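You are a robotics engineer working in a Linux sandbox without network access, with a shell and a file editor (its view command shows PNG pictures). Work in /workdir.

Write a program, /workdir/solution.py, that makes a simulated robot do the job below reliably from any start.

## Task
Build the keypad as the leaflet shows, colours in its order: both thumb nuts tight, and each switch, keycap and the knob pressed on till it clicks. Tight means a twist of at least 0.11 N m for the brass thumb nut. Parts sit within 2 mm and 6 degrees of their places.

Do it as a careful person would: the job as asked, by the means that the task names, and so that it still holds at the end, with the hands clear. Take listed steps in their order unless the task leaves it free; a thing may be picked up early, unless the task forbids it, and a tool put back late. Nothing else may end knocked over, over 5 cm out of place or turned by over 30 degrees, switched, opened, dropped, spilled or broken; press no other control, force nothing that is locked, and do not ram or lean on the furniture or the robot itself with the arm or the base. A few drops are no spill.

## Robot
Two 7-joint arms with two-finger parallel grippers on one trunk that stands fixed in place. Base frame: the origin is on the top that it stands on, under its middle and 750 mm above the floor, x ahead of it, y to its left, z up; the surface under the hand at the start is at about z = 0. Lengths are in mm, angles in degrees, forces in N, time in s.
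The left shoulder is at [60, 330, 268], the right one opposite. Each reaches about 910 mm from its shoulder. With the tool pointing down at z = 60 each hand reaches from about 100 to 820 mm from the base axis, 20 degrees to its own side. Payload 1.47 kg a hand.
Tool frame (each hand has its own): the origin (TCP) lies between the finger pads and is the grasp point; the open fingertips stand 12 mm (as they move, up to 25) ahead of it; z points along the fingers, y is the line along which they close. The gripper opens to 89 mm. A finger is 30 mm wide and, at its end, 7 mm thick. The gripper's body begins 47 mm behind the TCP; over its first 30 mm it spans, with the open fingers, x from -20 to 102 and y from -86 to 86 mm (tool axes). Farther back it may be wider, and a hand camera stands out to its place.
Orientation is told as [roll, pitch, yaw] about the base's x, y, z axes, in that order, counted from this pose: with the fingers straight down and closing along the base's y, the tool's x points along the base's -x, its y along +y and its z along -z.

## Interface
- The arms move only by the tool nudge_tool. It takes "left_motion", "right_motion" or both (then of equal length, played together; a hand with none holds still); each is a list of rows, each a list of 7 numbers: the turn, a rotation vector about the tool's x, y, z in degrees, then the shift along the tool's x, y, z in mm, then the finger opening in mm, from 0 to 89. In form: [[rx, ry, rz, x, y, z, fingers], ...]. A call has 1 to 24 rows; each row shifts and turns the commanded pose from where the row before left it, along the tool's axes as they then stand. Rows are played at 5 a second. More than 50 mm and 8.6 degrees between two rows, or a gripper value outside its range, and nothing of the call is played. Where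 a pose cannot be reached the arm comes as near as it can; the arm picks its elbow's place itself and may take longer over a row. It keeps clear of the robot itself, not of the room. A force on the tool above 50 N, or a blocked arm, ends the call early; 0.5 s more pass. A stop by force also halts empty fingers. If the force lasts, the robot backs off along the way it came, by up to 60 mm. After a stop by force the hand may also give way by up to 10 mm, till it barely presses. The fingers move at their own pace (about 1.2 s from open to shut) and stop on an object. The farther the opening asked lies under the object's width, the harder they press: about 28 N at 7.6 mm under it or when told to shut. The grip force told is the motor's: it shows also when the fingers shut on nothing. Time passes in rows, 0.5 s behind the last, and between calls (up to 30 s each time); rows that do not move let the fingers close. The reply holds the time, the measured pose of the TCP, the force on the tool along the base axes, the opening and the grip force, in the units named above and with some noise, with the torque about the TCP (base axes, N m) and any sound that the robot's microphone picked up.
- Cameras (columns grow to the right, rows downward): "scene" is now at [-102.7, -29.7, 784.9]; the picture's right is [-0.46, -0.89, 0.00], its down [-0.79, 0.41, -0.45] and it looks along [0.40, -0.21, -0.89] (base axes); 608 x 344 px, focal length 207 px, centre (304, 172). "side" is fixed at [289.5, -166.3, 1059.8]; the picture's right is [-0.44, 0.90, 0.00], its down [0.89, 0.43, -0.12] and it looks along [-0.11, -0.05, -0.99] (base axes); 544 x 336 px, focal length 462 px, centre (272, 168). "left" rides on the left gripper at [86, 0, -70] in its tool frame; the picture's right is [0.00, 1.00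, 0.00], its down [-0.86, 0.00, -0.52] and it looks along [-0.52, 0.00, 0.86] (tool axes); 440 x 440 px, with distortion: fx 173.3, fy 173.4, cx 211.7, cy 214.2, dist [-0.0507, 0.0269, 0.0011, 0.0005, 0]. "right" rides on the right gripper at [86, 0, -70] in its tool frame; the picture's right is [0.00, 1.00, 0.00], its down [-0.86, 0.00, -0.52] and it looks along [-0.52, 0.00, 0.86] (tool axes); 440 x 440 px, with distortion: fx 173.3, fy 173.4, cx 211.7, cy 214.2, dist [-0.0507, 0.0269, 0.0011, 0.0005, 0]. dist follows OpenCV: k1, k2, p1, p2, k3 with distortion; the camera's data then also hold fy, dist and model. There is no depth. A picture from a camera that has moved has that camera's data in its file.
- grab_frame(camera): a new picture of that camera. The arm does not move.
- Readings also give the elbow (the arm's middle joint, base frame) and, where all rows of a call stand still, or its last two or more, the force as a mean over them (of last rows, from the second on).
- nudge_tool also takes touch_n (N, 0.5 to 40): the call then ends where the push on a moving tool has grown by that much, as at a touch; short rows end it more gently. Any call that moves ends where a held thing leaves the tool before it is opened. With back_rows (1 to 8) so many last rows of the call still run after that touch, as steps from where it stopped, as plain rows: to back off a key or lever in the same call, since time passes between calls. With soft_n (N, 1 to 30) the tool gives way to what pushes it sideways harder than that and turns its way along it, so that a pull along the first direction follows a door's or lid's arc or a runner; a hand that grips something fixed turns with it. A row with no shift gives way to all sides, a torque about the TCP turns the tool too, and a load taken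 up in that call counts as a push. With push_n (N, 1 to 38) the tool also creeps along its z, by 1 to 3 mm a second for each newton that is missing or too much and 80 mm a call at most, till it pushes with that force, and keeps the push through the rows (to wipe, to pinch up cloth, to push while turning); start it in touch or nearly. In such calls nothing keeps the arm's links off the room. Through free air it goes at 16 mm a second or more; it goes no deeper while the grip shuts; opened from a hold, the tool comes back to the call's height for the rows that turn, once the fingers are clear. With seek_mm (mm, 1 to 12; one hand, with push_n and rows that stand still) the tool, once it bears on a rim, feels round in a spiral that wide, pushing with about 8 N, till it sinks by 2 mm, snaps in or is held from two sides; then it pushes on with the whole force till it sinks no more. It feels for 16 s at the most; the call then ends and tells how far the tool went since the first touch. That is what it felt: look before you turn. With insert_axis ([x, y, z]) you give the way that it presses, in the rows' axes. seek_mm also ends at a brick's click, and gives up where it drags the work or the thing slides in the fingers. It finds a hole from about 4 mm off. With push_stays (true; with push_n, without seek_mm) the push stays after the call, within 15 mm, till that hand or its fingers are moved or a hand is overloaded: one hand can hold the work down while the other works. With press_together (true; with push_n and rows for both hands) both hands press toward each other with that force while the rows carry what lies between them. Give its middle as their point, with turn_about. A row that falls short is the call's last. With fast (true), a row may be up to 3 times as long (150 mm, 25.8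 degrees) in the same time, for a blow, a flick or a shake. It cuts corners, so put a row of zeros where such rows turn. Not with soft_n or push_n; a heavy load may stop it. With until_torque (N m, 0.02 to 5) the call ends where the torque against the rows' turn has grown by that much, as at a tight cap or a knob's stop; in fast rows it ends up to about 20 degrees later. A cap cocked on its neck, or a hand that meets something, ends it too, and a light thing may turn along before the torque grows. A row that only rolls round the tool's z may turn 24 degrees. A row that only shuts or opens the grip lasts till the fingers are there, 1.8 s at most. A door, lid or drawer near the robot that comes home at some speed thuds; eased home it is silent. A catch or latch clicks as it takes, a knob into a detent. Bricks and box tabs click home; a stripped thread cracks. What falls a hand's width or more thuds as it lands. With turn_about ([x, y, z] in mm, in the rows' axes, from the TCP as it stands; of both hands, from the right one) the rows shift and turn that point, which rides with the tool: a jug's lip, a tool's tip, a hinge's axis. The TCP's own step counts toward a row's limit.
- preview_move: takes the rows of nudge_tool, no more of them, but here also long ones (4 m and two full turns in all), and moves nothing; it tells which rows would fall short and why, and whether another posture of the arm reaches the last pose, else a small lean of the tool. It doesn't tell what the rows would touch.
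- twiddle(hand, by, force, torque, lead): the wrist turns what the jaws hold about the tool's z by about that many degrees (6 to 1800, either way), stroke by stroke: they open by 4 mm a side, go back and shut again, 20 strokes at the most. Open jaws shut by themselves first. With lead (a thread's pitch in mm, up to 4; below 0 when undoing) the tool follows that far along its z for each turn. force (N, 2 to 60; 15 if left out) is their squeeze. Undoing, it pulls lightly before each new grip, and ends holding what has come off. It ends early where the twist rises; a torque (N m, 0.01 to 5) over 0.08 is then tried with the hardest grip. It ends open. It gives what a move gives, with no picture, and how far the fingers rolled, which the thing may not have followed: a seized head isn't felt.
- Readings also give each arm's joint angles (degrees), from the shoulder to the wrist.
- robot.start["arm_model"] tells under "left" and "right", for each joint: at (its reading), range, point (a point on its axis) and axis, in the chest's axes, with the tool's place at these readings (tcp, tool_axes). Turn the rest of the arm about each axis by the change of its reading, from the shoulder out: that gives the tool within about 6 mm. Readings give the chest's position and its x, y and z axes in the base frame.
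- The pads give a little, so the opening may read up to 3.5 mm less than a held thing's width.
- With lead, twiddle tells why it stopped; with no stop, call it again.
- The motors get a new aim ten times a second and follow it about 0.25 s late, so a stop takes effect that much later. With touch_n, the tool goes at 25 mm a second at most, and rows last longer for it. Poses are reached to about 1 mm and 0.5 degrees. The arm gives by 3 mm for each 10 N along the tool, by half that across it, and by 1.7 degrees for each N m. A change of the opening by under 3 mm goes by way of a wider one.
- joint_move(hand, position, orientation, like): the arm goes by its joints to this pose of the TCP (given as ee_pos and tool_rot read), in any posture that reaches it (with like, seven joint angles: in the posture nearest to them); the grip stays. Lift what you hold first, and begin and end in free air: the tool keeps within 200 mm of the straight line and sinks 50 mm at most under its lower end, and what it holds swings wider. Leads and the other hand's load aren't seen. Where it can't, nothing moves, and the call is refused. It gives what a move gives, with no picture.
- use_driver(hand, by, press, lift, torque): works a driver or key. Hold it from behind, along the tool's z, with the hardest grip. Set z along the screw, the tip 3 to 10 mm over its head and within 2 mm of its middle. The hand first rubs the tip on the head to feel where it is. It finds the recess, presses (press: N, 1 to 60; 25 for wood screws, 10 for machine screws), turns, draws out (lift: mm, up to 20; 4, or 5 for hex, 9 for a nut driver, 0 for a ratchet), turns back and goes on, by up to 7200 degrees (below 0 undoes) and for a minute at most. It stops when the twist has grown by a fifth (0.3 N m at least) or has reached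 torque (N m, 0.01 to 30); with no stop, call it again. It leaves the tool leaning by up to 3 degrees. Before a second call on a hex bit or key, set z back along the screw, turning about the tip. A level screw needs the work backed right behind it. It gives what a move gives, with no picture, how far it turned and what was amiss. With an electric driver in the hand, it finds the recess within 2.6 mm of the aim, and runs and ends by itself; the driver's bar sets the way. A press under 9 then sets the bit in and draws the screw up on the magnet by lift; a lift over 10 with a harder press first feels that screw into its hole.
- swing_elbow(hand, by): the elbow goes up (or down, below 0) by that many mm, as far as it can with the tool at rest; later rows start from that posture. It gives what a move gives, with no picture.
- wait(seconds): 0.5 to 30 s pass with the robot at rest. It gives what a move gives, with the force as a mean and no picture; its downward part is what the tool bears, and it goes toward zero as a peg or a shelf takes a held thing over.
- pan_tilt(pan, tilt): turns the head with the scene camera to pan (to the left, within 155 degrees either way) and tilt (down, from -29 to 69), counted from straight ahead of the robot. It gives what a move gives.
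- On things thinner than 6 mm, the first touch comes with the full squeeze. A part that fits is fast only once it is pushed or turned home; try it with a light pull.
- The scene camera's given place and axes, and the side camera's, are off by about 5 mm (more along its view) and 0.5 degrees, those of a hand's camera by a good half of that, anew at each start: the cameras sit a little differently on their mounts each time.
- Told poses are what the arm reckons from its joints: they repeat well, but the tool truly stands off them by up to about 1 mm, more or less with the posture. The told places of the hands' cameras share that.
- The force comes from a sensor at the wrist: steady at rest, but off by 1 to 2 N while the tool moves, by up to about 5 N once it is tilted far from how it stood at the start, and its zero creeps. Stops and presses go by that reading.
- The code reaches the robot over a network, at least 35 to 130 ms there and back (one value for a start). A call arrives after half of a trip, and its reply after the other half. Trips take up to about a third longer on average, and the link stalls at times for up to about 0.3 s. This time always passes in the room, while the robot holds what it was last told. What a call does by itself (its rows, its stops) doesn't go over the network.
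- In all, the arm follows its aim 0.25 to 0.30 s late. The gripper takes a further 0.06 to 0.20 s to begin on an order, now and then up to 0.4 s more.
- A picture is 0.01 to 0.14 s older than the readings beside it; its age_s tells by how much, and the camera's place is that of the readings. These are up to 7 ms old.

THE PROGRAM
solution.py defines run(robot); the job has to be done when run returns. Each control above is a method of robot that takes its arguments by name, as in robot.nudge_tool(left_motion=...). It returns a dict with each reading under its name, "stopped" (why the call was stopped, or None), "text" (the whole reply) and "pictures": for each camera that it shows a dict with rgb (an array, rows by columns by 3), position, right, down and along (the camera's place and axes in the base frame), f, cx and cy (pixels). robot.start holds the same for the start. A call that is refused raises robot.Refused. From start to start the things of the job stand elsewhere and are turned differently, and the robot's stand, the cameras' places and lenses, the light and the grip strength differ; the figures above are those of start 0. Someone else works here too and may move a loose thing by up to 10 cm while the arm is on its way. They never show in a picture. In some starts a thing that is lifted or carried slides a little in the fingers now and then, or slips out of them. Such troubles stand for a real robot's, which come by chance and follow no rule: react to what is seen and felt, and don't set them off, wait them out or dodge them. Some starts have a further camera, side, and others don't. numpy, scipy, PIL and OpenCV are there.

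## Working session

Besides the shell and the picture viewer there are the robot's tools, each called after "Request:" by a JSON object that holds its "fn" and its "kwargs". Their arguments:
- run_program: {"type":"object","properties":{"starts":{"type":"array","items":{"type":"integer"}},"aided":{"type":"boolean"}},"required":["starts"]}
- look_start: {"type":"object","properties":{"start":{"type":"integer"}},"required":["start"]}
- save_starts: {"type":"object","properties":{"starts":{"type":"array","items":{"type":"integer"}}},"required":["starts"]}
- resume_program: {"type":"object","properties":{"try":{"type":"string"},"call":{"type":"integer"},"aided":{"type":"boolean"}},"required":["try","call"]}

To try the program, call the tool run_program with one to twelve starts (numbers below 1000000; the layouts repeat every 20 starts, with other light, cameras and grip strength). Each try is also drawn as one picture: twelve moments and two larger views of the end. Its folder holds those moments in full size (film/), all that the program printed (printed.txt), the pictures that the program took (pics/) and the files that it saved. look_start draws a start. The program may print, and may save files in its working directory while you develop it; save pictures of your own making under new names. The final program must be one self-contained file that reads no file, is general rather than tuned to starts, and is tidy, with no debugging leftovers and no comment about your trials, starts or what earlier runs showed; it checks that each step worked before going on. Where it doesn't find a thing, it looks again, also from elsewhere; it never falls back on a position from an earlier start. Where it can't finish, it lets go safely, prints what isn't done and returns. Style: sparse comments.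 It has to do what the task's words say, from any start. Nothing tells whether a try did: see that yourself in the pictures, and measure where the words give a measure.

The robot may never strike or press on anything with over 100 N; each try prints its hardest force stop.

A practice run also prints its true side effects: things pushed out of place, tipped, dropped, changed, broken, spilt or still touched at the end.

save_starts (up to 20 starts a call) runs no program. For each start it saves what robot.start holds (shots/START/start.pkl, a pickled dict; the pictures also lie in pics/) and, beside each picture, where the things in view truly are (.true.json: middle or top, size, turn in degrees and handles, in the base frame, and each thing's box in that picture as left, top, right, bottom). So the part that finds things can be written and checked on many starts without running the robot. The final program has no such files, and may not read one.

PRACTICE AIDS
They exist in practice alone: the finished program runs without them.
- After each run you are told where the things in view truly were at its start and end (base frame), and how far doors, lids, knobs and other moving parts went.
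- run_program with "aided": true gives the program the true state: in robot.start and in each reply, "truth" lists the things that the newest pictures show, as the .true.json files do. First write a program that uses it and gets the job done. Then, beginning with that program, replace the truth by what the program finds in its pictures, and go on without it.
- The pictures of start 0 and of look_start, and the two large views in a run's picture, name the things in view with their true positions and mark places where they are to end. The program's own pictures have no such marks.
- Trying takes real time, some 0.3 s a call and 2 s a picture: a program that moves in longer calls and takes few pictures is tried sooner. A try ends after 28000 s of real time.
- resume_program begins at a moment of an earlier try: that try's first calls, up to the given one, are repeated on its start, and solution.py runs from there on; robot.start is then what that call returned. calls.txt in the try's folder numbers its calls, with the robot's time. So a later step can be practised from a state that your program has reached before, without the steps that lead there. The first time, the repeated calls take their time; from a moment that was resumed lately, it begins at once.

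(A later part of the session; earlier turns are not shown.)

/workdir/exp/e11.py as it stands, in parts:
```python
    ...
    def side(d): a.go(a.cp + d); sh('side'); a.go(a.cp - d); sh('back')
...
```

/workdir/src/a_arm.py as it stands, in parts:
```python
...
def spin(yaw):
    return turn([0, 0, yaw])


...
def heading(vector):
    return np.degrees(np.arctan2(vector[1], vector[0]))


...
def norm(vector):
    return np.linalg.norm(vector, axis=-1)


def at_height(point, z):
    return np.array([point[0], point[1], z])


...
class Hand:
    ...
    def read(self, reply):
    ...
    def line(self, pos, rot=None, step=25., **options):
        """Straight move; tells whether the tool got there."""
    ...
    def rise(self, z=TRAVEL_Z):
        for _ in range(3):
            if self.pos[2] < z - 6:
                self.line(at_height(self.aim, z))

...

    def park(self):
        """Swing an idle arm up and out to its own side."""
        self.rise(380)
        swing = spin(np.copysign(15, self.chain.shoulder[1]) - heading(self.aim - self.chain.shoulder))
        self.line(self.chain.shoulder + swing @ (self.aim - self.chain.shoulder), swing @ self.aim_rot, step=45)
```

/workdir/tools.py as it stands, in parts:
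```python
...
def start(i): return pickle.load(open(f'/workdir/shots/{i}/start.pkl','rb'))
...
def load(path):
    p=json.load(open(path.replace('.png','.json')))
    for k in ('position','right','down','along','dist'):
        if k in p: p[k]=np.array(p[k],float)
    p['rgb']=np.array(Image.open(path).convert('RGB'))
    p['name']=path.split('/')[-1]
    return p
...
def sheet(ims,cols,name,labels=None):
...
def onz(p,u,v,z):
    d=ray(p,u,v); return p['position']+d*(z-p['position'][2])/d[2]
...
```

Request:
{"fn": "run_program", "kwargs": {"starts": [22,23,24,25,26,27,29,30,35,38], "aided": true}}

```text
start 22: the program ran to its end; ended at 116 s after 81 calls; force stops 0; side effects: none; picture: runs/019_start22/film.png
truly, at the start (base frame, mm): circuit board middle [168.0, 47.0, 16.0], turned -96.0 degrees; switch plate middle [199.0, -310.0, 19.0], turned -90.0 degrees; brass thumb nut middle [266.0, -31.0, 12.0], turned -115.0 degrees; brass thumb nut middle [250.0, -383.0, 12.0], turned -136.0 degrees; green key switch middle [309.0, -390.0, 14.0], turned -86.0 degrees; green keycap middle [320.0, 138.0, 12.0], turned -23.0 degrees; red key switch middle [309.0, 70.0, 14.0], turned -97.0 degrees; red keycap middle [259.0, -340.0, 12.0], turned -83.0 degrees; yellow key switch middle [259.0, -424.0, 14.0], turned -2.0 degrees; yellow keycap middle [188.0, -176.0, 12.0], turned 19.0 degrees; blue key switch middle [235.0, -105.0, 14.0], turned -140.0 degrees; blue keycap middle [309.0, -340.0, 12.0], turned -87.0 degrees; white key switch middle [110.0, -114.0, 8.0], turned 121.0 degrees; white keycap middle [309.0, -440.0, 12.0], turned -96.0 degrees; purple key switch middle [231.0, -455.0, 14.0], turned 18.0 degrees; purple keycap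 middle [282.0, 133.0, 12.0], turned 88.0 degrees
truly, at the end (base frame, mm): circuit board middle [168.0, 47.0, 16.0], turned -96.0 degrees; switch plate middle [199.0, -310.0, 19.0], turned -90.0 degrees; brass thumb nut middle [266.0, -31.0, 12.0], turned -115.0 degrees; brass thumb nut middle [250.0, -383.0, 12.0], turned -136.0 degrees; green key switch middle [309.0, -390.0, 14.0], turned -86.0 degrees; green keycap middle [320.0, 138.0, 12.0], turned -23.0 degrees; red key switch middle [309.0, 70.0, 14.0], turned -97.0 degrees; red keycap middle [259.0, -340.0, 12.0], turned -83.0 degrees; yellow key switch middle [259.0, -424.0, 14.0], turned -2.0 degrees; yellow keycap middle [188.0, -176.0, 12.0], turned 19.0 degrees; blue key switch middle [235.0, -105.0, 14.0], turned -140.0 degrees; blue keycap middle [309.0, -340.0, 12.0], turned -87.0 degrees; white key switch middle [110.0, -114.0, 8.0], turned 121.0 degrees; white keycap middle [309.0, -440.0, 12.0], turned -96.0 degrees; purple key switch middle [231.0, -455.0, 14.0], turned 18.0 degrees; purple keycap middle [282.0, 133.0, 12.0], turned 88.0 degrees
25 16 False

start 23: the program ran to its end; ended at 115 s after 77 calls; force stops 0; side effects: none; picture: runs/019_start23/film.png
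truly, at the start (base frame, mm): circuit board middle [199.0, -60.0, 26.0], turned -90.0 degrees; switch plate middle [199.0, -310.0, 19.0], turned -90.0 degrees; brass thumb nut middle [216.0, 77.0, 12.0], turned 147.0 degrees; brass thumb nut middle [221.0, -457.0, 12.0], turned 17.0 degrees; green key switch middle [180.0, -454.0, 14.0], turned -18.0 degrees; green keycap middle [265.0, 37.0, 12.0], turned 89.0 degrees; red key switch middle [298.0, 112.0, 14.0], turned -116.0 degrees; red keycap middle [259.0, -340.0, 12.0], turned -83.0 degrees; yellow key switch middle [259.0, -390.0, 14.0], turned -81.0 degrees; yellow keycap middle [176.0, 87.0, 12.0], turned -148.0 degrees; blue key switch middle [280.0, 163.0, 7.0], turned -84.0 degrees; blue keycap middle [309.0, -340.0, 12.0], turned -87.0 degrees; white key switch middle [327.0, 12.0, 14.0], turned -174.0 degrees; white keycap middle [309.0, -440.0, 12.0], turned -96.0 degrees; purple key switch middle [275.0, -447.0, 14.0], turned 105.0 degrees; purple keycap middle [176.0, 138.0, 12.0], turned -48.0 degrees
truly, at the end (base frame, mm): circuit board middle [199.0, -60.0, 26.0], turned -90.0 degrees; switch plate middle [199.0, -310.0, 19.0], turned -90.0 degrees; brass thumb nut middle [216.0, 77.0, 12.0], turned 147.0 degrees; brass thumb nut middle [221.0, -457.0, 12.0], turned 17.0 degrees; green key switch middle [180.0, -454.0, 14.0], turned -18.0 degrees; green keycap middle [265.0, 37.0, 12.0], turned 89.0 degrees; red key switch middle [298.0, 112.0, 14.0], turned -116.0 degrees; red keycap middle [259.0, -340.0, 12.0], turned -83.0 degrees; yellow key switch middle [259.0, -390.0, 14.0], turned -81.0 degrees; yellow keycap middle [176.0, 87.0, 12.0], turned -148.0 degrees; blue key switch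 middle [280.0, 163.0, 7.0], turned -84.0 degrees; blue keycap middle [309.0, -340.0, 12.0], turned -87.0 degrees; white key switch middle [327.0, 12.0, 14.0], turned -174.0 degrees; white keycap middle [309.0, -440.0, 12.0], turned -96.0 degrees; purple key switch middle [275.0, -447.0, 14.0], turned 105.0 degrees; purple keycap middle [176.0, 138.0, 12.0], turned -48.0 degrees
25 16 False

start 24: the program ran to its end; ended at 101 s after 83 calls; force stops 0; side effects: copper tube tipped; card tube was pushed out of place; copper tube was pushed out of place; copper tube was dropped, not set down; picture: runs/019_start24/film.png
truly, at the start (base frame, mm): circuit board middle [191.0, -36.0, 22.0], turned 86.0 degrees; switch plate middle [199.0, -410.0, 19.0], turned -90.0 degrees; brass thumb nut middle [157.0, -1.0, 6.0], turned 6.0 degrees; brass thumb nut middle [201.0, -565.0, 12.0], turned -90.0 degrees; green key switch middle [309.0, -490.0, 14.0], turned -86.0 degrees; green keycap middle [307.0, 30.0, 12.0], turned 42.0 degrees; red key switch middle [271.0, -2.0, 14.0], turned 81.0 degrees; red keycap middle [259.0, -440.0, 12.0], turned -83.0 degrees; yellow key switch middle [259.0, -490.0, 14.0], turned -81.0 degrees; yellow keycap middle [287.0, -65.0, 12.0], turned 51.0 degrees; blue key switch middle [266.0, 65.0, 7.0], turned -8.0 degrees; blue keycap middle [298.0, -445.0, 12.0], turned 118.0 degrees; white key switch middle [322.0, -18.0, 14.0], turned -154.0 degrees; white keycap middle [319.0, -560.0, 12.0], turned -142.0 degrees; purple key switch middle [259.0, -540.0, 14.0], turned -100.0 degrees; purple keycap middle [257.0, -127.0, 12.0], turned 137.0 degrees
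truly, at the end (base frame, mm): circuit board middle [191.0, -36.0, 22.0], turned 86.0 degrees; switch plate middle [199.0, -410.0, 19.0], turned -90.0 degrees; brass thumb nut middle [157.0, -1.0, 6.0], turned 6.0 degrees; brass thumb nut middle [201.0, -565.0, 12.0], turned -90.0 degrees; green key switch middle [309.0, -490.0, 14.0], turned -86.0 degrees; green keycap middle [307.0, 30.0, 12.0], turned 42.0 degrees; red key switch middle [271.0, -2.0, 14.0], turned 81.0 degrees; red keycap middle [259.0, -440.0, 12.0], turned -83.0 degrees; yellow key switch middle [259.0, -490.0, 14.0], turned -81.0 degrees; yellow keycap middle [287.0, -65.0, 12.0], turned 51.0 degrees; blue key switch middle [266.0, 65.0, 7.0], turned -8.0 degrees; blue keycap middle [298.0, -445.0, 12.0], turned 118.0 degrees; white key switch middle [322.0, -18.0, 14.0], turned -154.0 degrees; white keycap middle [319.0, -560.0, 12.0], turned -142.0 degrees; purple key switch middle [259.0, -540.0, 14.0], turned -100.0 degrees; purple keycap middle [257.0, -127.0, 12.0], turned 137.0 degrees
28 16 False

start 25: the program ran to its end; ended at 103 s after 77 calls; force stops 0; side effects: copper tube tipped; card tube was pushed out of place; copper tube was pushed out of place; copper tube was dropped, not set down; picture: runs/019_start25/film.png
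truly, at the start (base frame, mm): circuit board middle [186.0, -149.0, 26.0], turned 104.0 degrees; switch plate middle [199.0, -410.0, 19.0], turned -90.0 degrees; brass thumb nut middle [249.0, 57.0, 8.0], turned -2.0 degrees; brass thumb nut middle [201.0, -565.0, 12.0], turned -90.0 degrees; green key switch middle [309.0, -490.0, 14.0], turned -86.0 degrees; green keycap middle [245.0, -68.0, 12.0], turned 21.0 degrees; red key switch middle [286.0, -27.0, 14.0], turned -43.0 degrees; red keycap middle [259.0, -440.0, 12.0], turned -83.0 degrees; yellow key switch middle [259.0, -490.0, 14.0], turned -81.0 degrees; yellow keycap middle [287.0, 15.0, 12.0], turned -4.0 degrees; blue key switch middle [193.0, -13.0, 14.0], turned -50.0 degrees; blue keycap middle [309.0, -440.0, 12.0], turned -87.0 degrees; white key switch middle [309.0, -130.0, 14.0], turned -84.0 degrees; white keycap middle [309.0, -540.0, 12.0], turned -96.0 degrees; purple key switch middle [259.0, -540.0, 14.0], turned -100.0 degrees; purple keycap middle [236.0, 2.0, 12.0], turned -99.0 degrees
truly, at the end (base frame, mm): circuit board middle [186.0, -149.0, 26.0], turned 104.0 degrees; switch plate middle [199.0, -410.0, 19.0], turned -90.0 degrees; brass thumb nut middle [249.0, 57.0, 8.0], turned -2.0 degrees; brass thumb nut middle [201.0, -565.0, 12.0], turned -90.0 degrees; green key switch middle [309.0, -490.0, 14.0], turned -86.0 degrees; green keycap middle [245.0, -68.0, 12.0], turned 21.0 degrees; red key switch middle [286.0, -27.0, 14.0], turned -43.0 degrees; red keycap middle [259.0, -440.0, 12.0], turned -83.0 degrees; yellow key switch middle [259.0, -490.0, 14.0], turned -81.0 degrees; yellow keycap middle [287.0, 15.0, 12.0], turned -4.0 degrees; blue key switch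 middle [193.0, -13.0, 14.0], turned -50.0 degrees; blue keycap middle [309.0, -440.0, 12.0], turned -87.0 degrees; white key switch middle [309.0, -130.0, 14.0], turned -84.0 degrees; white keycap middle [309.0, -540.0, 12.0], turned -96.0 degrees; purple key switch middle [259.0, -540.0, 14.0], turned -100.0 degrees; purple keycap middle [236.0, 2.0, 12.0], turned -99.0 degrees
25 16 False

start 26: the program ran to its end; ended at 125 s after 95 calls; force stops 0; side effects: none; picture: runs/019_start26/film.png
truly, at the start (base frame, mm): circuit board middle [186.0, -232.0, 26.0], turned -91.0 degrees; switch plate middle [199.0, -510.0, 19.0], turned -90.0 degrees; brass thumb nut middle [201.0, -105.0, 12.0], turned -90.0 degrees; brass thumb nut middle [216.0, -665.0, 12.0], turned -120.0 degrees; green key switch middle [309.0, -590.0, 14.0], turned -86.0 degrees; green keycap middle [205.0, -59.0, 12.0], turned 31.0 degrees; red key switch middle [234.0, -118.0, 14.0], turned -153.0 degrees; red keycap middle [259.0, -540.0, 12.0], turned -83.0 degrees; yellow key switch middle [259.0, -590.0, 14.0], turned -81.0 degrees; yellow keycap middle [258.0, -214.0, 12.0], turned -3.0 degrees; blue key switch middle [322.0, -227.0, 14.0], turned 177.0 degrees; blue keycap middle [309.0, -540.0, 12.0], turned -87.0 degrees; white key switch middle [148.0, -112.0, 7.0], turned 122.0 degrees; white keycap middle [305.0, -663.0, 12.0], turned 71.0 degrees; purple key switch middle [259.0, -640.0, 14.0], turned -100.0 degrees; purple keycap middle [252.0, -46.0, 10.0], turned 159.0 degrees
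truly, at the end (base frame, mm): circuit board middle [186.0, -232.0, 26.0], turned -91.0 degrees; switch plate middle [199.0, -510.0, 19.0], turned -90.0 degrees; brass thumb nut middle [201.0, -105.0, 12.0], turned -90.0 degrees; brass thumb nut middle [216.0, -665.0, 12.0], turned -120.0 degrees; green key switch middle [309.0, -590.0, 14.0], turned -86.0 degrees; green keycap middle [205.0, -59.0, 12.0], turned 31.0 degrees; red key switch middle [234.0, -118.0, 14.0], turned -153.0 degrees; red keycap middle [259.0, -540.0, 12.0], turned -83.0 degrees; yellow key switch middle [259.0, -590.0, 14.0], turned -81.0 degrees; yellow keycap middle [258.0, -214.0, 12.0], turned -3.0 degrees; blue key switch middle [322.0, -227.0, 14.0], turned 177.0 degrees; blue keycap middle [309.0, -540.0, 12.0], turned -87.0 degrees; white key switch middle [93.0, -46.0, 7.0], turned 122.0 degrees; white keycap middle [305.0, -663.0, 12.0], turned 71.0 degrees; purple key switch middle [259.0, -640.0, 14.0], turned -100.0 degrees; purple keycap middle [252.0, -46.0, 10.0], turned 159.0 degrees
moved white key switch [ 148. -112.    7.] [115.0, -72.0, 7.0] 105
moved white key switch [115. -72.   7.] [93.0, -46.0, 7.0] 105
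trouble no free way for the arm [172. -15.  85.] [  72.  -37.    0.  139.    0.   78. -140.]
28 16 False

start 27: the program ran to its end; ended at 97 s after 73 calls; force stops 0; side effects: none; picture: runs/019_start27/film.png
truly, at the start (base frame, mm): circuit board middle [199.0, -160.0, 26.0], turned -90.0 degrees; switch plate middle [199.0, -410.0, 19.0], turned -90.0 degrees; brass thumb nut middle [313.0, 51.0, 8.0], turned 164.0 degrees; brass thumb nut middle [201.0, -565.0, 12.0], turned -90.0 degrees; green key switch middle [309.0, -522.0, 14.0], turned 131.0 degrees; green keycap middle [194.0, 27.0, 12.0], turned -42.0 degrees; red key switch middle [249.0, 23.0, 14.0], turned 3.0 degrees; red keycap middle [259.0, -440.0, 12.0], turned -83.0 degrees; yellow key switch middle [259.0, -490.0, 14.0], turned -81.0 degrees; yellow keycap middle [309.0, -80.0, 12.0], turned -99.0 degrees; blue key switch middle [304.0, -36.0, 14.0], turned 127.0 degrees; blue keycap middle [309.0, -440.0, 12.0], turned -87.0 degrees; white key switch middle [309.0, -130.0, 14.0], turned -84.0 degrees; white keycap middle [306.0, -555.0, 12.0], turned 2.0 degrees; purple key switch middle [293.0, -480.0, 14.0], turned 27.0 degrees; purple keycap middle [183.0, -18.0, 12.0], turned -142.0 degrees
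truly, at the end (base frame, mm): circuit board middle [199.0, -160.0, 26.0], turned -90.0 degrees; switch plate middle [199.0, -410.0, 19.0], turned -90.0 degrees; brass thumb nut middle [313.0, 51.0, 8.0], turned 164.0 degrees; brass thumb nut middle [201.0, -565.0, 12.0], turned -90.0 degrees; green key switch middle [309.0, -522.0, 14.0], turned 131.0 degrees; green keycap middle [194.0, 27.0, 12.0], turned -42.0 degrees; red key switch middle [249.0, 23.0, 14.0], turned 3.0 degrees; red keycap middle [259.0, -440.0, 12.0], turned -83.0 degrees; yellow key switch middle [259.0, -490.0, 14.0], turned -81.0 degrees; yellow keycap middle [309.0, -80.0, 12.0], turned -99.0 degrees; blue key switch middle [304.0, -36.0, 14.0], turned 127.0 degrees; blue keycap middle [309.0, -440.0, 12.0], turned -87.0 degrees; white key switch middle [309.0, -130.0, 14.0], turned -84.0 degrees; white keycap middle [306.0, -555.0, 12.0], turned 2.0 degrees; purple key switch middle [293.0, -480.0, 14.0], turned 27.0 degrees; purple keycap middle [183.0, -18.0, 12.0], turned -142.0 degrees
posture [ 199. -165.   72.] [133. -14. -73. 151. 156. -36.  -9.] [ 16.  -8. -10.   1. -14.  -2.  18.]
23 16 False

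start 29: the program ran to its end; ended at 108 s after 79 calls; force stops 0; side effects: copper tube tipped; copper tube was pushed out of place; card tube was pushed out of place; picture: runs/019_start29/film.png
truly, at the start (base frame, mm): circuit board middle [182.0, -142.0, 26.0], turned -111.0 degrees; switch plate middle [199.0, -410.0, 19.0], turned -90.0 degrees; brass thumb nut middle [180.0, 41.0, 12.0], turned -150.0 degrees; brass thumb nut middle [297.0, -570.0, 12.0], turned 162.0 degrees; green key switch middle [309.0, -490.0, 14.0], turned -86.0 degrees; green keycap middle [219.0, -273.0, 12.0], turned 30.0 degrees; red key switch middle [228.0, 27.0, 14.0], turned 140.0 degrees; red keycap middle [259.0, -440.0, 12.0], turned -83.0 degrees; yellow key switch middle [175.0, -555.0, 14.0], turned -38.0 degrees; yellow keycap middle [303.0, 22.0, 12.0], turned -8.0 degrees; blue key switch middle [273.0, 55.0, 8.0], turned 171.0 degrees; blue keycap middle [297.0, -445.0, 12.0], turned -115.0 degrees; white key switch middle [324.0, -146.0, 14.0], turned -101.0 degrees; white keycap middle [323.0, -524.0, 12.0], turned -5.0 degrees; purple key switch middle [251.0, -544.0, 14.0], turned 46.0 degrees; purple keycap middle [259.0, -30.0, 12.0], turned -80.0 degrees
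truly, at the end (base frame, mm): circuit board middle [182.0, -142.0, 26.0], turned -111.0 degrees; switch plate middle [199.0, -410.0, 19.0], turned -90.0 degrees; brass thumb nut middle [180.0, 41.0, 12.0], turned -150.0 degrees; brass thumb nut middle [297.0, -570.0, 12.0], turned 162.0 degrees; green key switch middle [309.0, -490.0, 14.0], turned -86.0 degrees; green keycap middle [219.0, -273.0, 12.0], turned 30.0 degrees; red key switch middle [228.0, 27.0, 14.0], turned 140.0 degrees; red keycap middle [259.0, -440.0, 12.0], turned -83.0 degrees; yellow key switch middle [175.0, -555.0, 14.0], turned -38.0 degrees; yellow keycap middle [303.0, 22.0, 12.0], turned -8.0 degrees; blue key switch middle [273.0, 55.0, 8.0], turned 171.0 degrees; blue keycap middle [297.0, -445.0, 12.0], turned -115.0 degrees; white key switch middle [324.0, -146.0, 14.0], turned -101.0 degrees; white keycap middle [323.0, -524.0, 12.0], turned -5.0 degrees; purple key switch middle [251.0, -544.0, 14.0], turned 46.0 degrees; purple keycap middle [259.0, -30.0, 12.0], turned -80.0 degrees
25 16 False

start 30: the program ran to its end; ended at 90 s after 64 calls; force stops 0; side effects: copper tube tipped; copper tube was pushed out of place; card tube was pushed out of place; copper tube was dropped, not set down; picture: runs/019_start30/film.png
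truly, at the start (base frame, mm): circuit board middle [165.0, -2.0, 16.0], turned -109.0 degrees; switch plate middle [199.0, -410.0, 19.0], turned -90.0 degrees; brass thumb nut middle [201.0, -5.0, 12.0], turned -90.0 degrees; brass thumb nut middle [217.0, -538.0, 12.0], turned -9.0 degrees; green key switch middle [309.0, -490.0, 14.0], turned -86.0 degrees; green keycap middle [213.0, -140.0, 12.0], turned -55.0 degrees; red key switch middle [280.0, 28.0, 14.0], turned -128.0 degrees; red keycap middle [259.0, -440.0, 12.0], turned -83.0 degrees; yellow key switch middle [259.0, -490.0, 14.0], turned -81.0 degrees; yellow keycap middle [255.0, -145.0, 12.0], turned 75.0 degrees; blue key switch middle [208.0, -223.0, 14.0], turned -64.0 degrees; blue keycap middle [309.0, -440.0, 12.0], turned -87.0 degrees; white key switch middle [297.0, -129.0, 14.0], turned -17.0 degrees; white keycap middle [309.0, -540.0, 12.0], turned -96.0 degrees; purple key switch middle [246.0, -569.0, 14.0], turned 0.0 degrees; purple keycap middle [248.0, -69.0, 12.0], turned -169.0 degrees
truly, at the end (base frame, mm): circuit board middle [93.0, 67.0, 10.0], turned -104.0 degrees; switch plate middle [199.0, -410.0, 19.0], turned -90.0 degrees; brass thumb nut middle [201.0, -5.0, 12.0], turned -90.0 degrees; brass thumb nut middle [217.0, -538.0, 12.0], turned -9.0 degrees; green key switch middle [309.0, -490.0, 14.0], turned -86.0 degrees; green keycap middle [213.0, -140.0, 12.0], turned -55.0 degrees; red key switch middle [280.0, 28.0, 14.0], turned -128.0 degrees; red keycap middle [259.0, -440.0, 12.0], turned -83.0 degrees; yellow key switch middle [259.0, -490.0, 14.0], turned -81.0 degrees; yellow keycap middle [255.0, -145.0, 12.0], turned 75.0 degrees; blue key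 switch middle [208.0, -223.0, 14.0], turned -64.0 degrees; blue keycap middle [309.0, -440.0, 12.0], turned -87.0 degrees; white key switch middle [297.0, -129.0, 14.0], turned -17.0 degrees; white keycap middle [309.0, -540.0, 12.0], turned -96.0 degrees; purple key switch middle [246.0, -569.0, 14.0], turned 0.0 degrees; purple keycap middle [248.0, -69.0, 12.0], turned -169.0 degrees
moved circuit board [165.  -2.  16.] [93.0, 67.0, 10.0] 0
no way circuit board [93. 67. 10.]
21 16 False

start 35: the program ran to its end; ended at 145 s after 114 calls; force stops 0; side effects: none; picture: runs/019_start35/film.png
truly, at the start (base frame, mm): circuit board middle [317.0, 122.0, 23.0], turned -175.0 degrees; switch plate middle [199.0, -310.0, 19.0], turned -90.0 degrees; brass thumb nut middle [247.0, 86.0, 12.0], turned -90.0 degrees; brass thumb nut middle [207.0, -440.0, 12.0], turned -60.0 degrees; green key switch middle [309.0, -390.0, 14.0], turned -86.0 degrees; green keycap middle [159.0, -20.0, 9.0], turned 3.0 degrees; red key switch middle [145.0, 143.0, 7.0], turned 60.0 degrees; red keycap middle [259.0, -340.0, 12.0], turned -83.0 degrees; yellow key switch middle [259.0, -390.0, 14.0], turned -81.0 degrees; yellow keycap middle [263.0, 155.0, 9.0], turned -11.0 degrees; blue key switch middle [307.0, 37.0, 14.0], turned -109.0 degrees; blue keycap middle [324.0, -354.0, 12.0], turned -173.0 degrees; white key switch middle [187.0, -176.0, 14.0], turned 89.0 degrees; white keycap middle [309.0, -440.0, 12.0], turned -96.0 degrees; purple key switch middle [259.0, -440.0, 14.0], turned -100.0 degrees; purple keycap middle [254.0, -18.0, 12.0], turned 44.0 degrees
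truly, at the end (base frame, mm): circuit board middle [317.0, 122.0, 23.0], turned -175.0 degrees; switch plate middle [199.0, -310.0, 19.0], turned -90.0 degrees; brass thumb nut middle [247.0, 86.0, 12.0], turned -90.0 degrees; brass thumb nut middle [207.0, -440.0, 12.0], turned -60.0 degrees; green key switch middle [309.0, -390.0, 14.0], turned -86.0 degrees; green keycap middle [159.0, -20.0, 9.0], turned 3.0 degrees; red key switch middle [145.0, 143.0, 7.0], turned 60.0 degrees; red keycap middle [259.0, -340.0, 12.0], turned -83.0 degrees; yellow key switch middle [259.0, -390.0, 14.0], turned -81.0 degrees; yellow keycap middle [263.0, 155.0, 9.0], turned -11.0 degrees; blue key switch middle [307.0, 37.0, 14.0], turned -109.0 degrees; blue keycap middle [324.0, -354.0, 12.0], turned -173.0 degrees; white key switch middle [187.0, -176.0, 14.0], turned 89.0 degrees; white keycap middle [309.0, -440.0, 12.0], turned -96.0 degrees; purple key switch middle [259.0, -440.0, 14.0], turned -100.0 degrees; purple keycap middle [254.0, -18.0, 12.0], turned 44.0 degrees
trouble no free way for the arm [ 71. 186.  85.] [ 83.   4.   3. 119.   0.  57.  76.]
29 16 False

start 38: the program ran to its end; ended at 96 s after 75 calls; force stops 0; side effects: none; picture: runs/019_start38/film.png
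truly, at the start (base frame, mm): circuit board middle [182.0, -103.0, 24.0], turned 3.0 degrees; switch plate middle [199.0, -410.0, 19.0], turned -90.0 degrees; brass thumb nut middle [175.0, -28.0, 12.0], turned 11.0 degrees; brass thumb nut middle [196.0, -551.0, 12.0], turned -5.0 degrees; green key switch middle [317.0, -474.0, 14.0], turned -138.0 degrees; green keycap middle [160.0, 18.0, 10.0], turned -77.0 degrees; red key switch middle [245.0, 4.0, 14.0], turned -63.0 degrees; red keycap middle [259.0, -440.0, 12.0], turned -83.0 degrees; yellow key switch middle [259.0, -490.0, 14.0], turned -81.0 degrees; yellow keycap middle [253.0, -51.0, 12.0], turned 102.0 degrees; blue key switch middle [219.0, -31.0, 14.0], turned 126.0 degrees; blue keycap middle [309.0, -440.0, 12.0], turned -87.0 degrees; white key switch middle [324.0, -133.0, 14.0], turned 73.0 degrees; white keycap middle [309.0, -540.0, 12.0], turned -96.0 degrees; purple key switch middle [252.0, -529.0, 14.0], turned 96.0 degrees; purple keycap middle [320.0, -1.0, 12.0], turned -134.0 degrees
truly, at the end (base frame, mm): circuit board middle [182.0, -103.0, 24.0], turned 3.0 degrees; switch plate middle [199.0, -410.0, 19.0], turned -90.0 degrees; brass thumb nut middle [175.0, -28.0, 12.0], turned 11.0 degrees; brass thumb nut middle [196.0, -551.0, 12.0], turned -5.0 degrees; green key switch middle [317.0, -474.0, 14.0], turned -138.0 degrees; green keycap middle [160.0, 18.0, 10.0], turned -77.0 degrees; red key switch middle [245.0, 4.0, 14.0], turned -63.0 degrees; red keycap middle [259.0, -440.0, 12.0], turned -83.0 degrees; yellow key switch middle [259.0, -490.0, 14.0], turned -81.0 degrees; yellow keycap middle [253.0, -51.0, 12.0], turned 102.0 degrees; blue key switch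 middle [219.0, -31.0, 14.0], turned 126.0 degrees; blue keycap middle [309.0, -440.0, 12.0], turned -87.0 degrees; white key switch middle [324.0, -133.0, 14.0], turned 73.0 degrees; white keycap middle [309.0, -540.0, 12.0], turned -96.0 degrees; purple key switch middle [252.0, -529.0, 14.0], turned 96.0 degrees; purple keycap middle [320.0, -1.0, 12.0], turned -134.0 degrees
25 16 False
```

View /workdir/runs/019_start30/film.png

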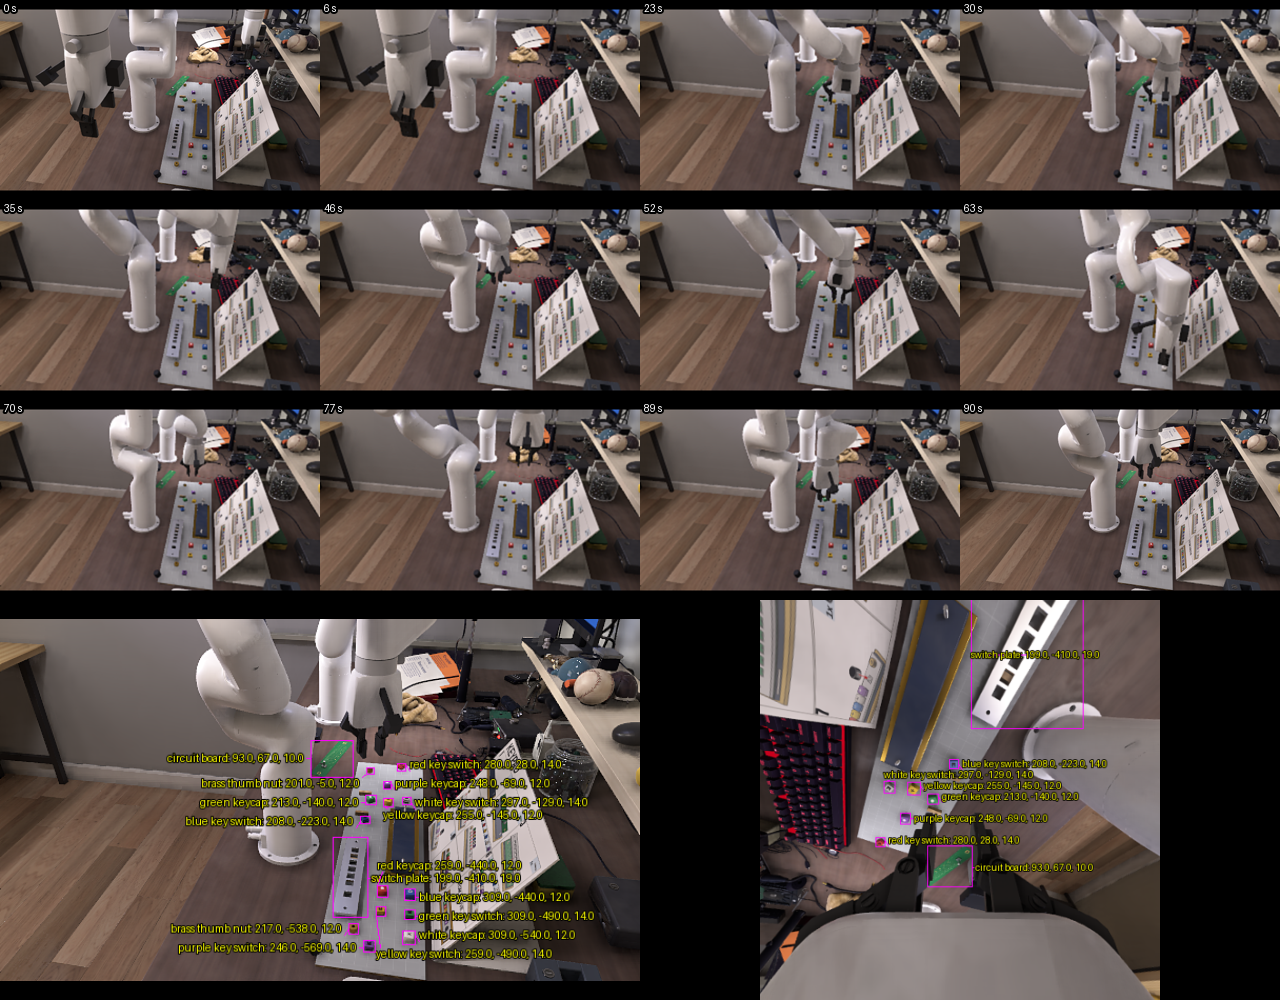

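```bash
cd /workdir && ls runs/019_start30/film runs/019_start30 | tr '\n' ' '; head -8 runs/019_start30/calls.txt | cut -c1-250; cat > t1.py <<'E'
from tools import *
ims=[]
for s in (30,26,24,38):
    ims.append(load(f'runs/019_start{s}/pics/000_left.png')['rgb'])
for s in (30,24):
    f=sorted(glob.glob(f'runs/019_start{s}/film/*'))
    for k in (0,2): 
        im=np.array(Image.open(f[k]).convert('RGB')); h,w=im.shape[:2]; ims.append(cv2.resize(im[:h//2,w//2:w//2+w*3//8],(440,330)))
sheet(ims,4,'a')
E
python3 t1.py
```

```text
runs/019_start30: calls.txt film film.png log.pkl pics printed.txt solution.py  runs/019_start30/film: 00_0s.png 01_6s.png 02_23s.png 03_30s.png 04_35s.png 05_46s.png 06_52s.png 07_63s.png 08_70s.png 09_77s.png 10_89s.png 11_90s.png 1 2.2 s nudge_tool
2 6.0 s nudge_tool
3 8.4 s joint_move
4 8.5 s grab_frame
5 10.0 s joint_move
6 10.1 s grab_frame
7 17.3 s joint_move
8 17.4 s grab_frame
```

View /workdir/tmp/a.png

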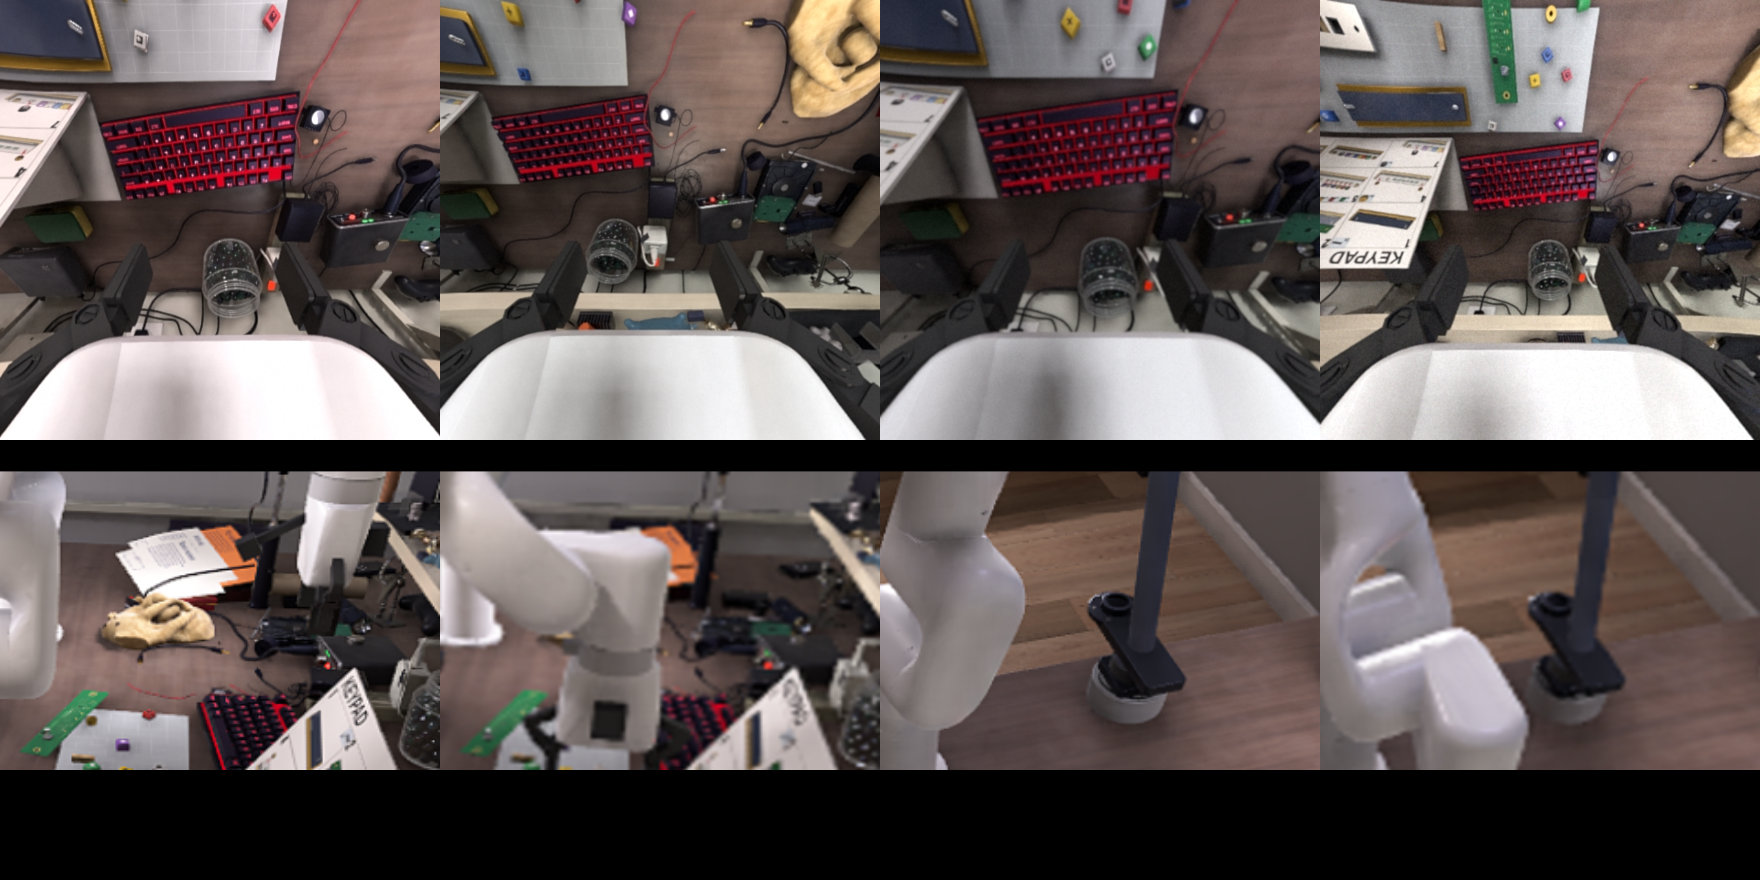

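```bash
cd /workdir && cat >> tools.py <<'E'
def data(run,s):
    d=f'/workdir/runs/{run:03d}_start{s}'
    L=pickle.load(open(d+'/log.pkl','rb')); F=sorted(glob.glob(d+'/pics/*_right.png'))[1:]
    assert len(F)==len(L),(len(F),len(L))
    for l,f in zip(L,F):
        l['pic']=dict(l['cam'],rgb=np.array(Image.open(f).convert('RGB')))
        for k in ('position','right','down','along','dist'): l['pic'][k]=np.array(l['pic'][k],float)
    return L
E
cat > t1.py <<'E'
from tools import *
ims=[];lab=[]
for s in (26,22,30):
    L=data(19,s)
    L=sorted(L,key=lambda l:np.linalg.norm(l['pic']['position'][:2]))[:3]
    for l in L: ims.append(l['pic']['rgb']); lab.append('%d %s'%(s,l['pic']['position'].round()))
sheet(ims[:8],4,'a',lab)
E
python3 t1.py
```

```text
(no output)
```

View /workdir/tmp/a.png

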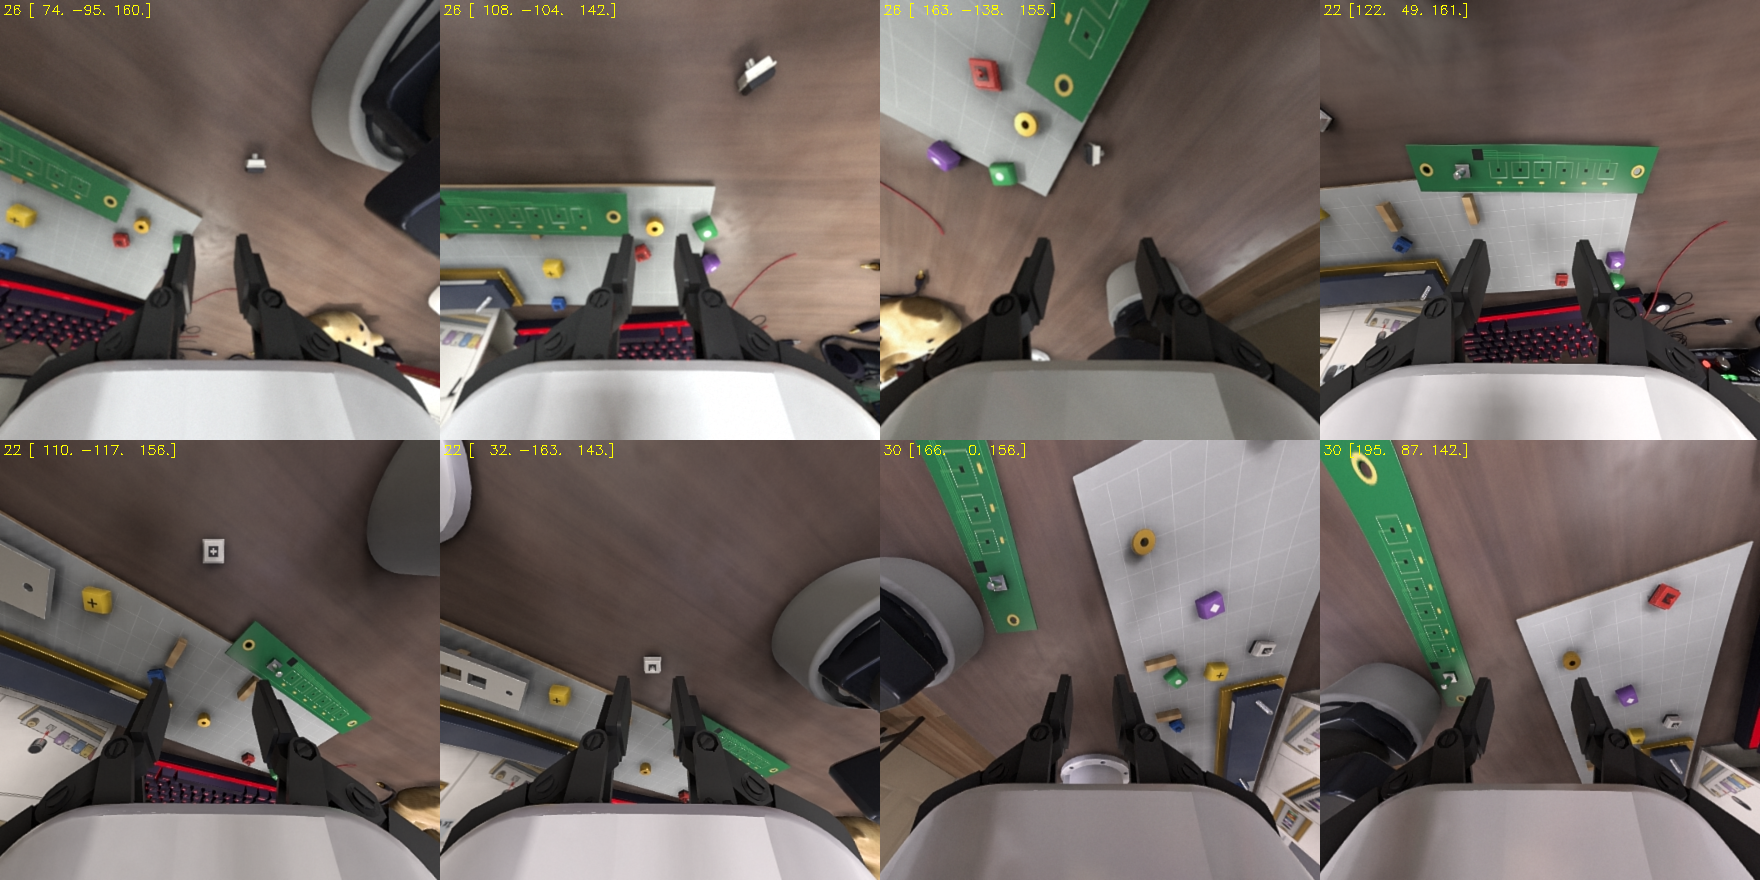

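```bash
cd /workdir && cat > t1.py <<'E'
from tools import *
P={}
for s in (26,22,30):
    L=data(19,s)
    P[s]=[l['pic'] for l in sorted(L,key=lambda l:np.linalg.norm(l['pic']['position'][:2]))[:3]]
for p,pts in ((P[30][0],[(103,190),(85,155),(50,125)]),(P[22][2],[(332,205),(345,175),(375,140)]),(P[26][0],[(312,105),(325,40)])):
    print([onz(p,u,v,0).round() for u,v in pts])
for z in (80,90,100,110,120):
    print(z,onz(P[26][0],365,200,z).round(),onz(P[30][0],52,232,z).round(),onz(P[22][2],390,328,z).round())
from scipy.spatial.transform import Rotation
print([start(i)['head pan, tilt'] for i in range(20)])
E
python3 t1.py
```

```text
[array([ 42., -28.,   0.]), array([48.,  5.,  0.]), array([37., 34.,  0.])]
[array([ 39., -28.,   0.]), array([ 13., -42.,   0.]), array([-17., -46.,   0.])]
[array([ 28., -31.,   0.]), array([ -2., -53.,   0.])]
80 [64. -7. 80.] [ 62. -25.  80.] [80. 11. 80.]
90 [ 66. -18.  90.] [ 75. -22.  90.] [ 73. -16.  90.]
100 [ 67. -29. 100.] [ 89. -19. 100.] [ 65. -44. 100.]
110 [ 68. -40. 110.] [103. -15. 110.] [ 57. -72. 110.]
120 [ 69. -51. 120.] [116. -12. 120.] [  50. -100.  120.]Traceback (most recent call last):
  File "/workdir/t1.py", line 11, in <module>
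    print([start(i)['head pan, tilt'] for i in range(20)])
           ~~~~~~~~^^^^^^^^^^^^^^^^^^
KeyError: 'head pan, tilt'
```

```bash
cd /workdir && python3 - <<'E'
s=open('src/a_arm.py').read()
a=s.index("    def park(self):")
s=s[:a]+'''    def park(self):
        """Draw an idle arm in and swing it to its own side."""
        self.rise(380)
        start = heading(self.aim - self.chain.shoulder)
        rot = spin(-start) @ self.aim_rot
        for bearing in np.linspace(start, np.copysign(50, self.chain.shoulder[1]), 3):
            self.line(at_height(self.chain.shoulder, 380) + spin(bearing) @ [300, 0, 0], spin(bearing) @ rot, step=45)
'''
open('src/a_arm.py','w').write(s)
E
cat > t1.py <<'E'
from tools import *
ims=[];lab=[]
for s in (23,35,29,38):
    L=data(19,s)
    for l in L[:5]: ims.append(l['pic']['rgb'][:330,20:420]); lab.append(s)
sheet(ims,5,'a',lab)
E
python3 t1.py
```

```text
(no output)
```

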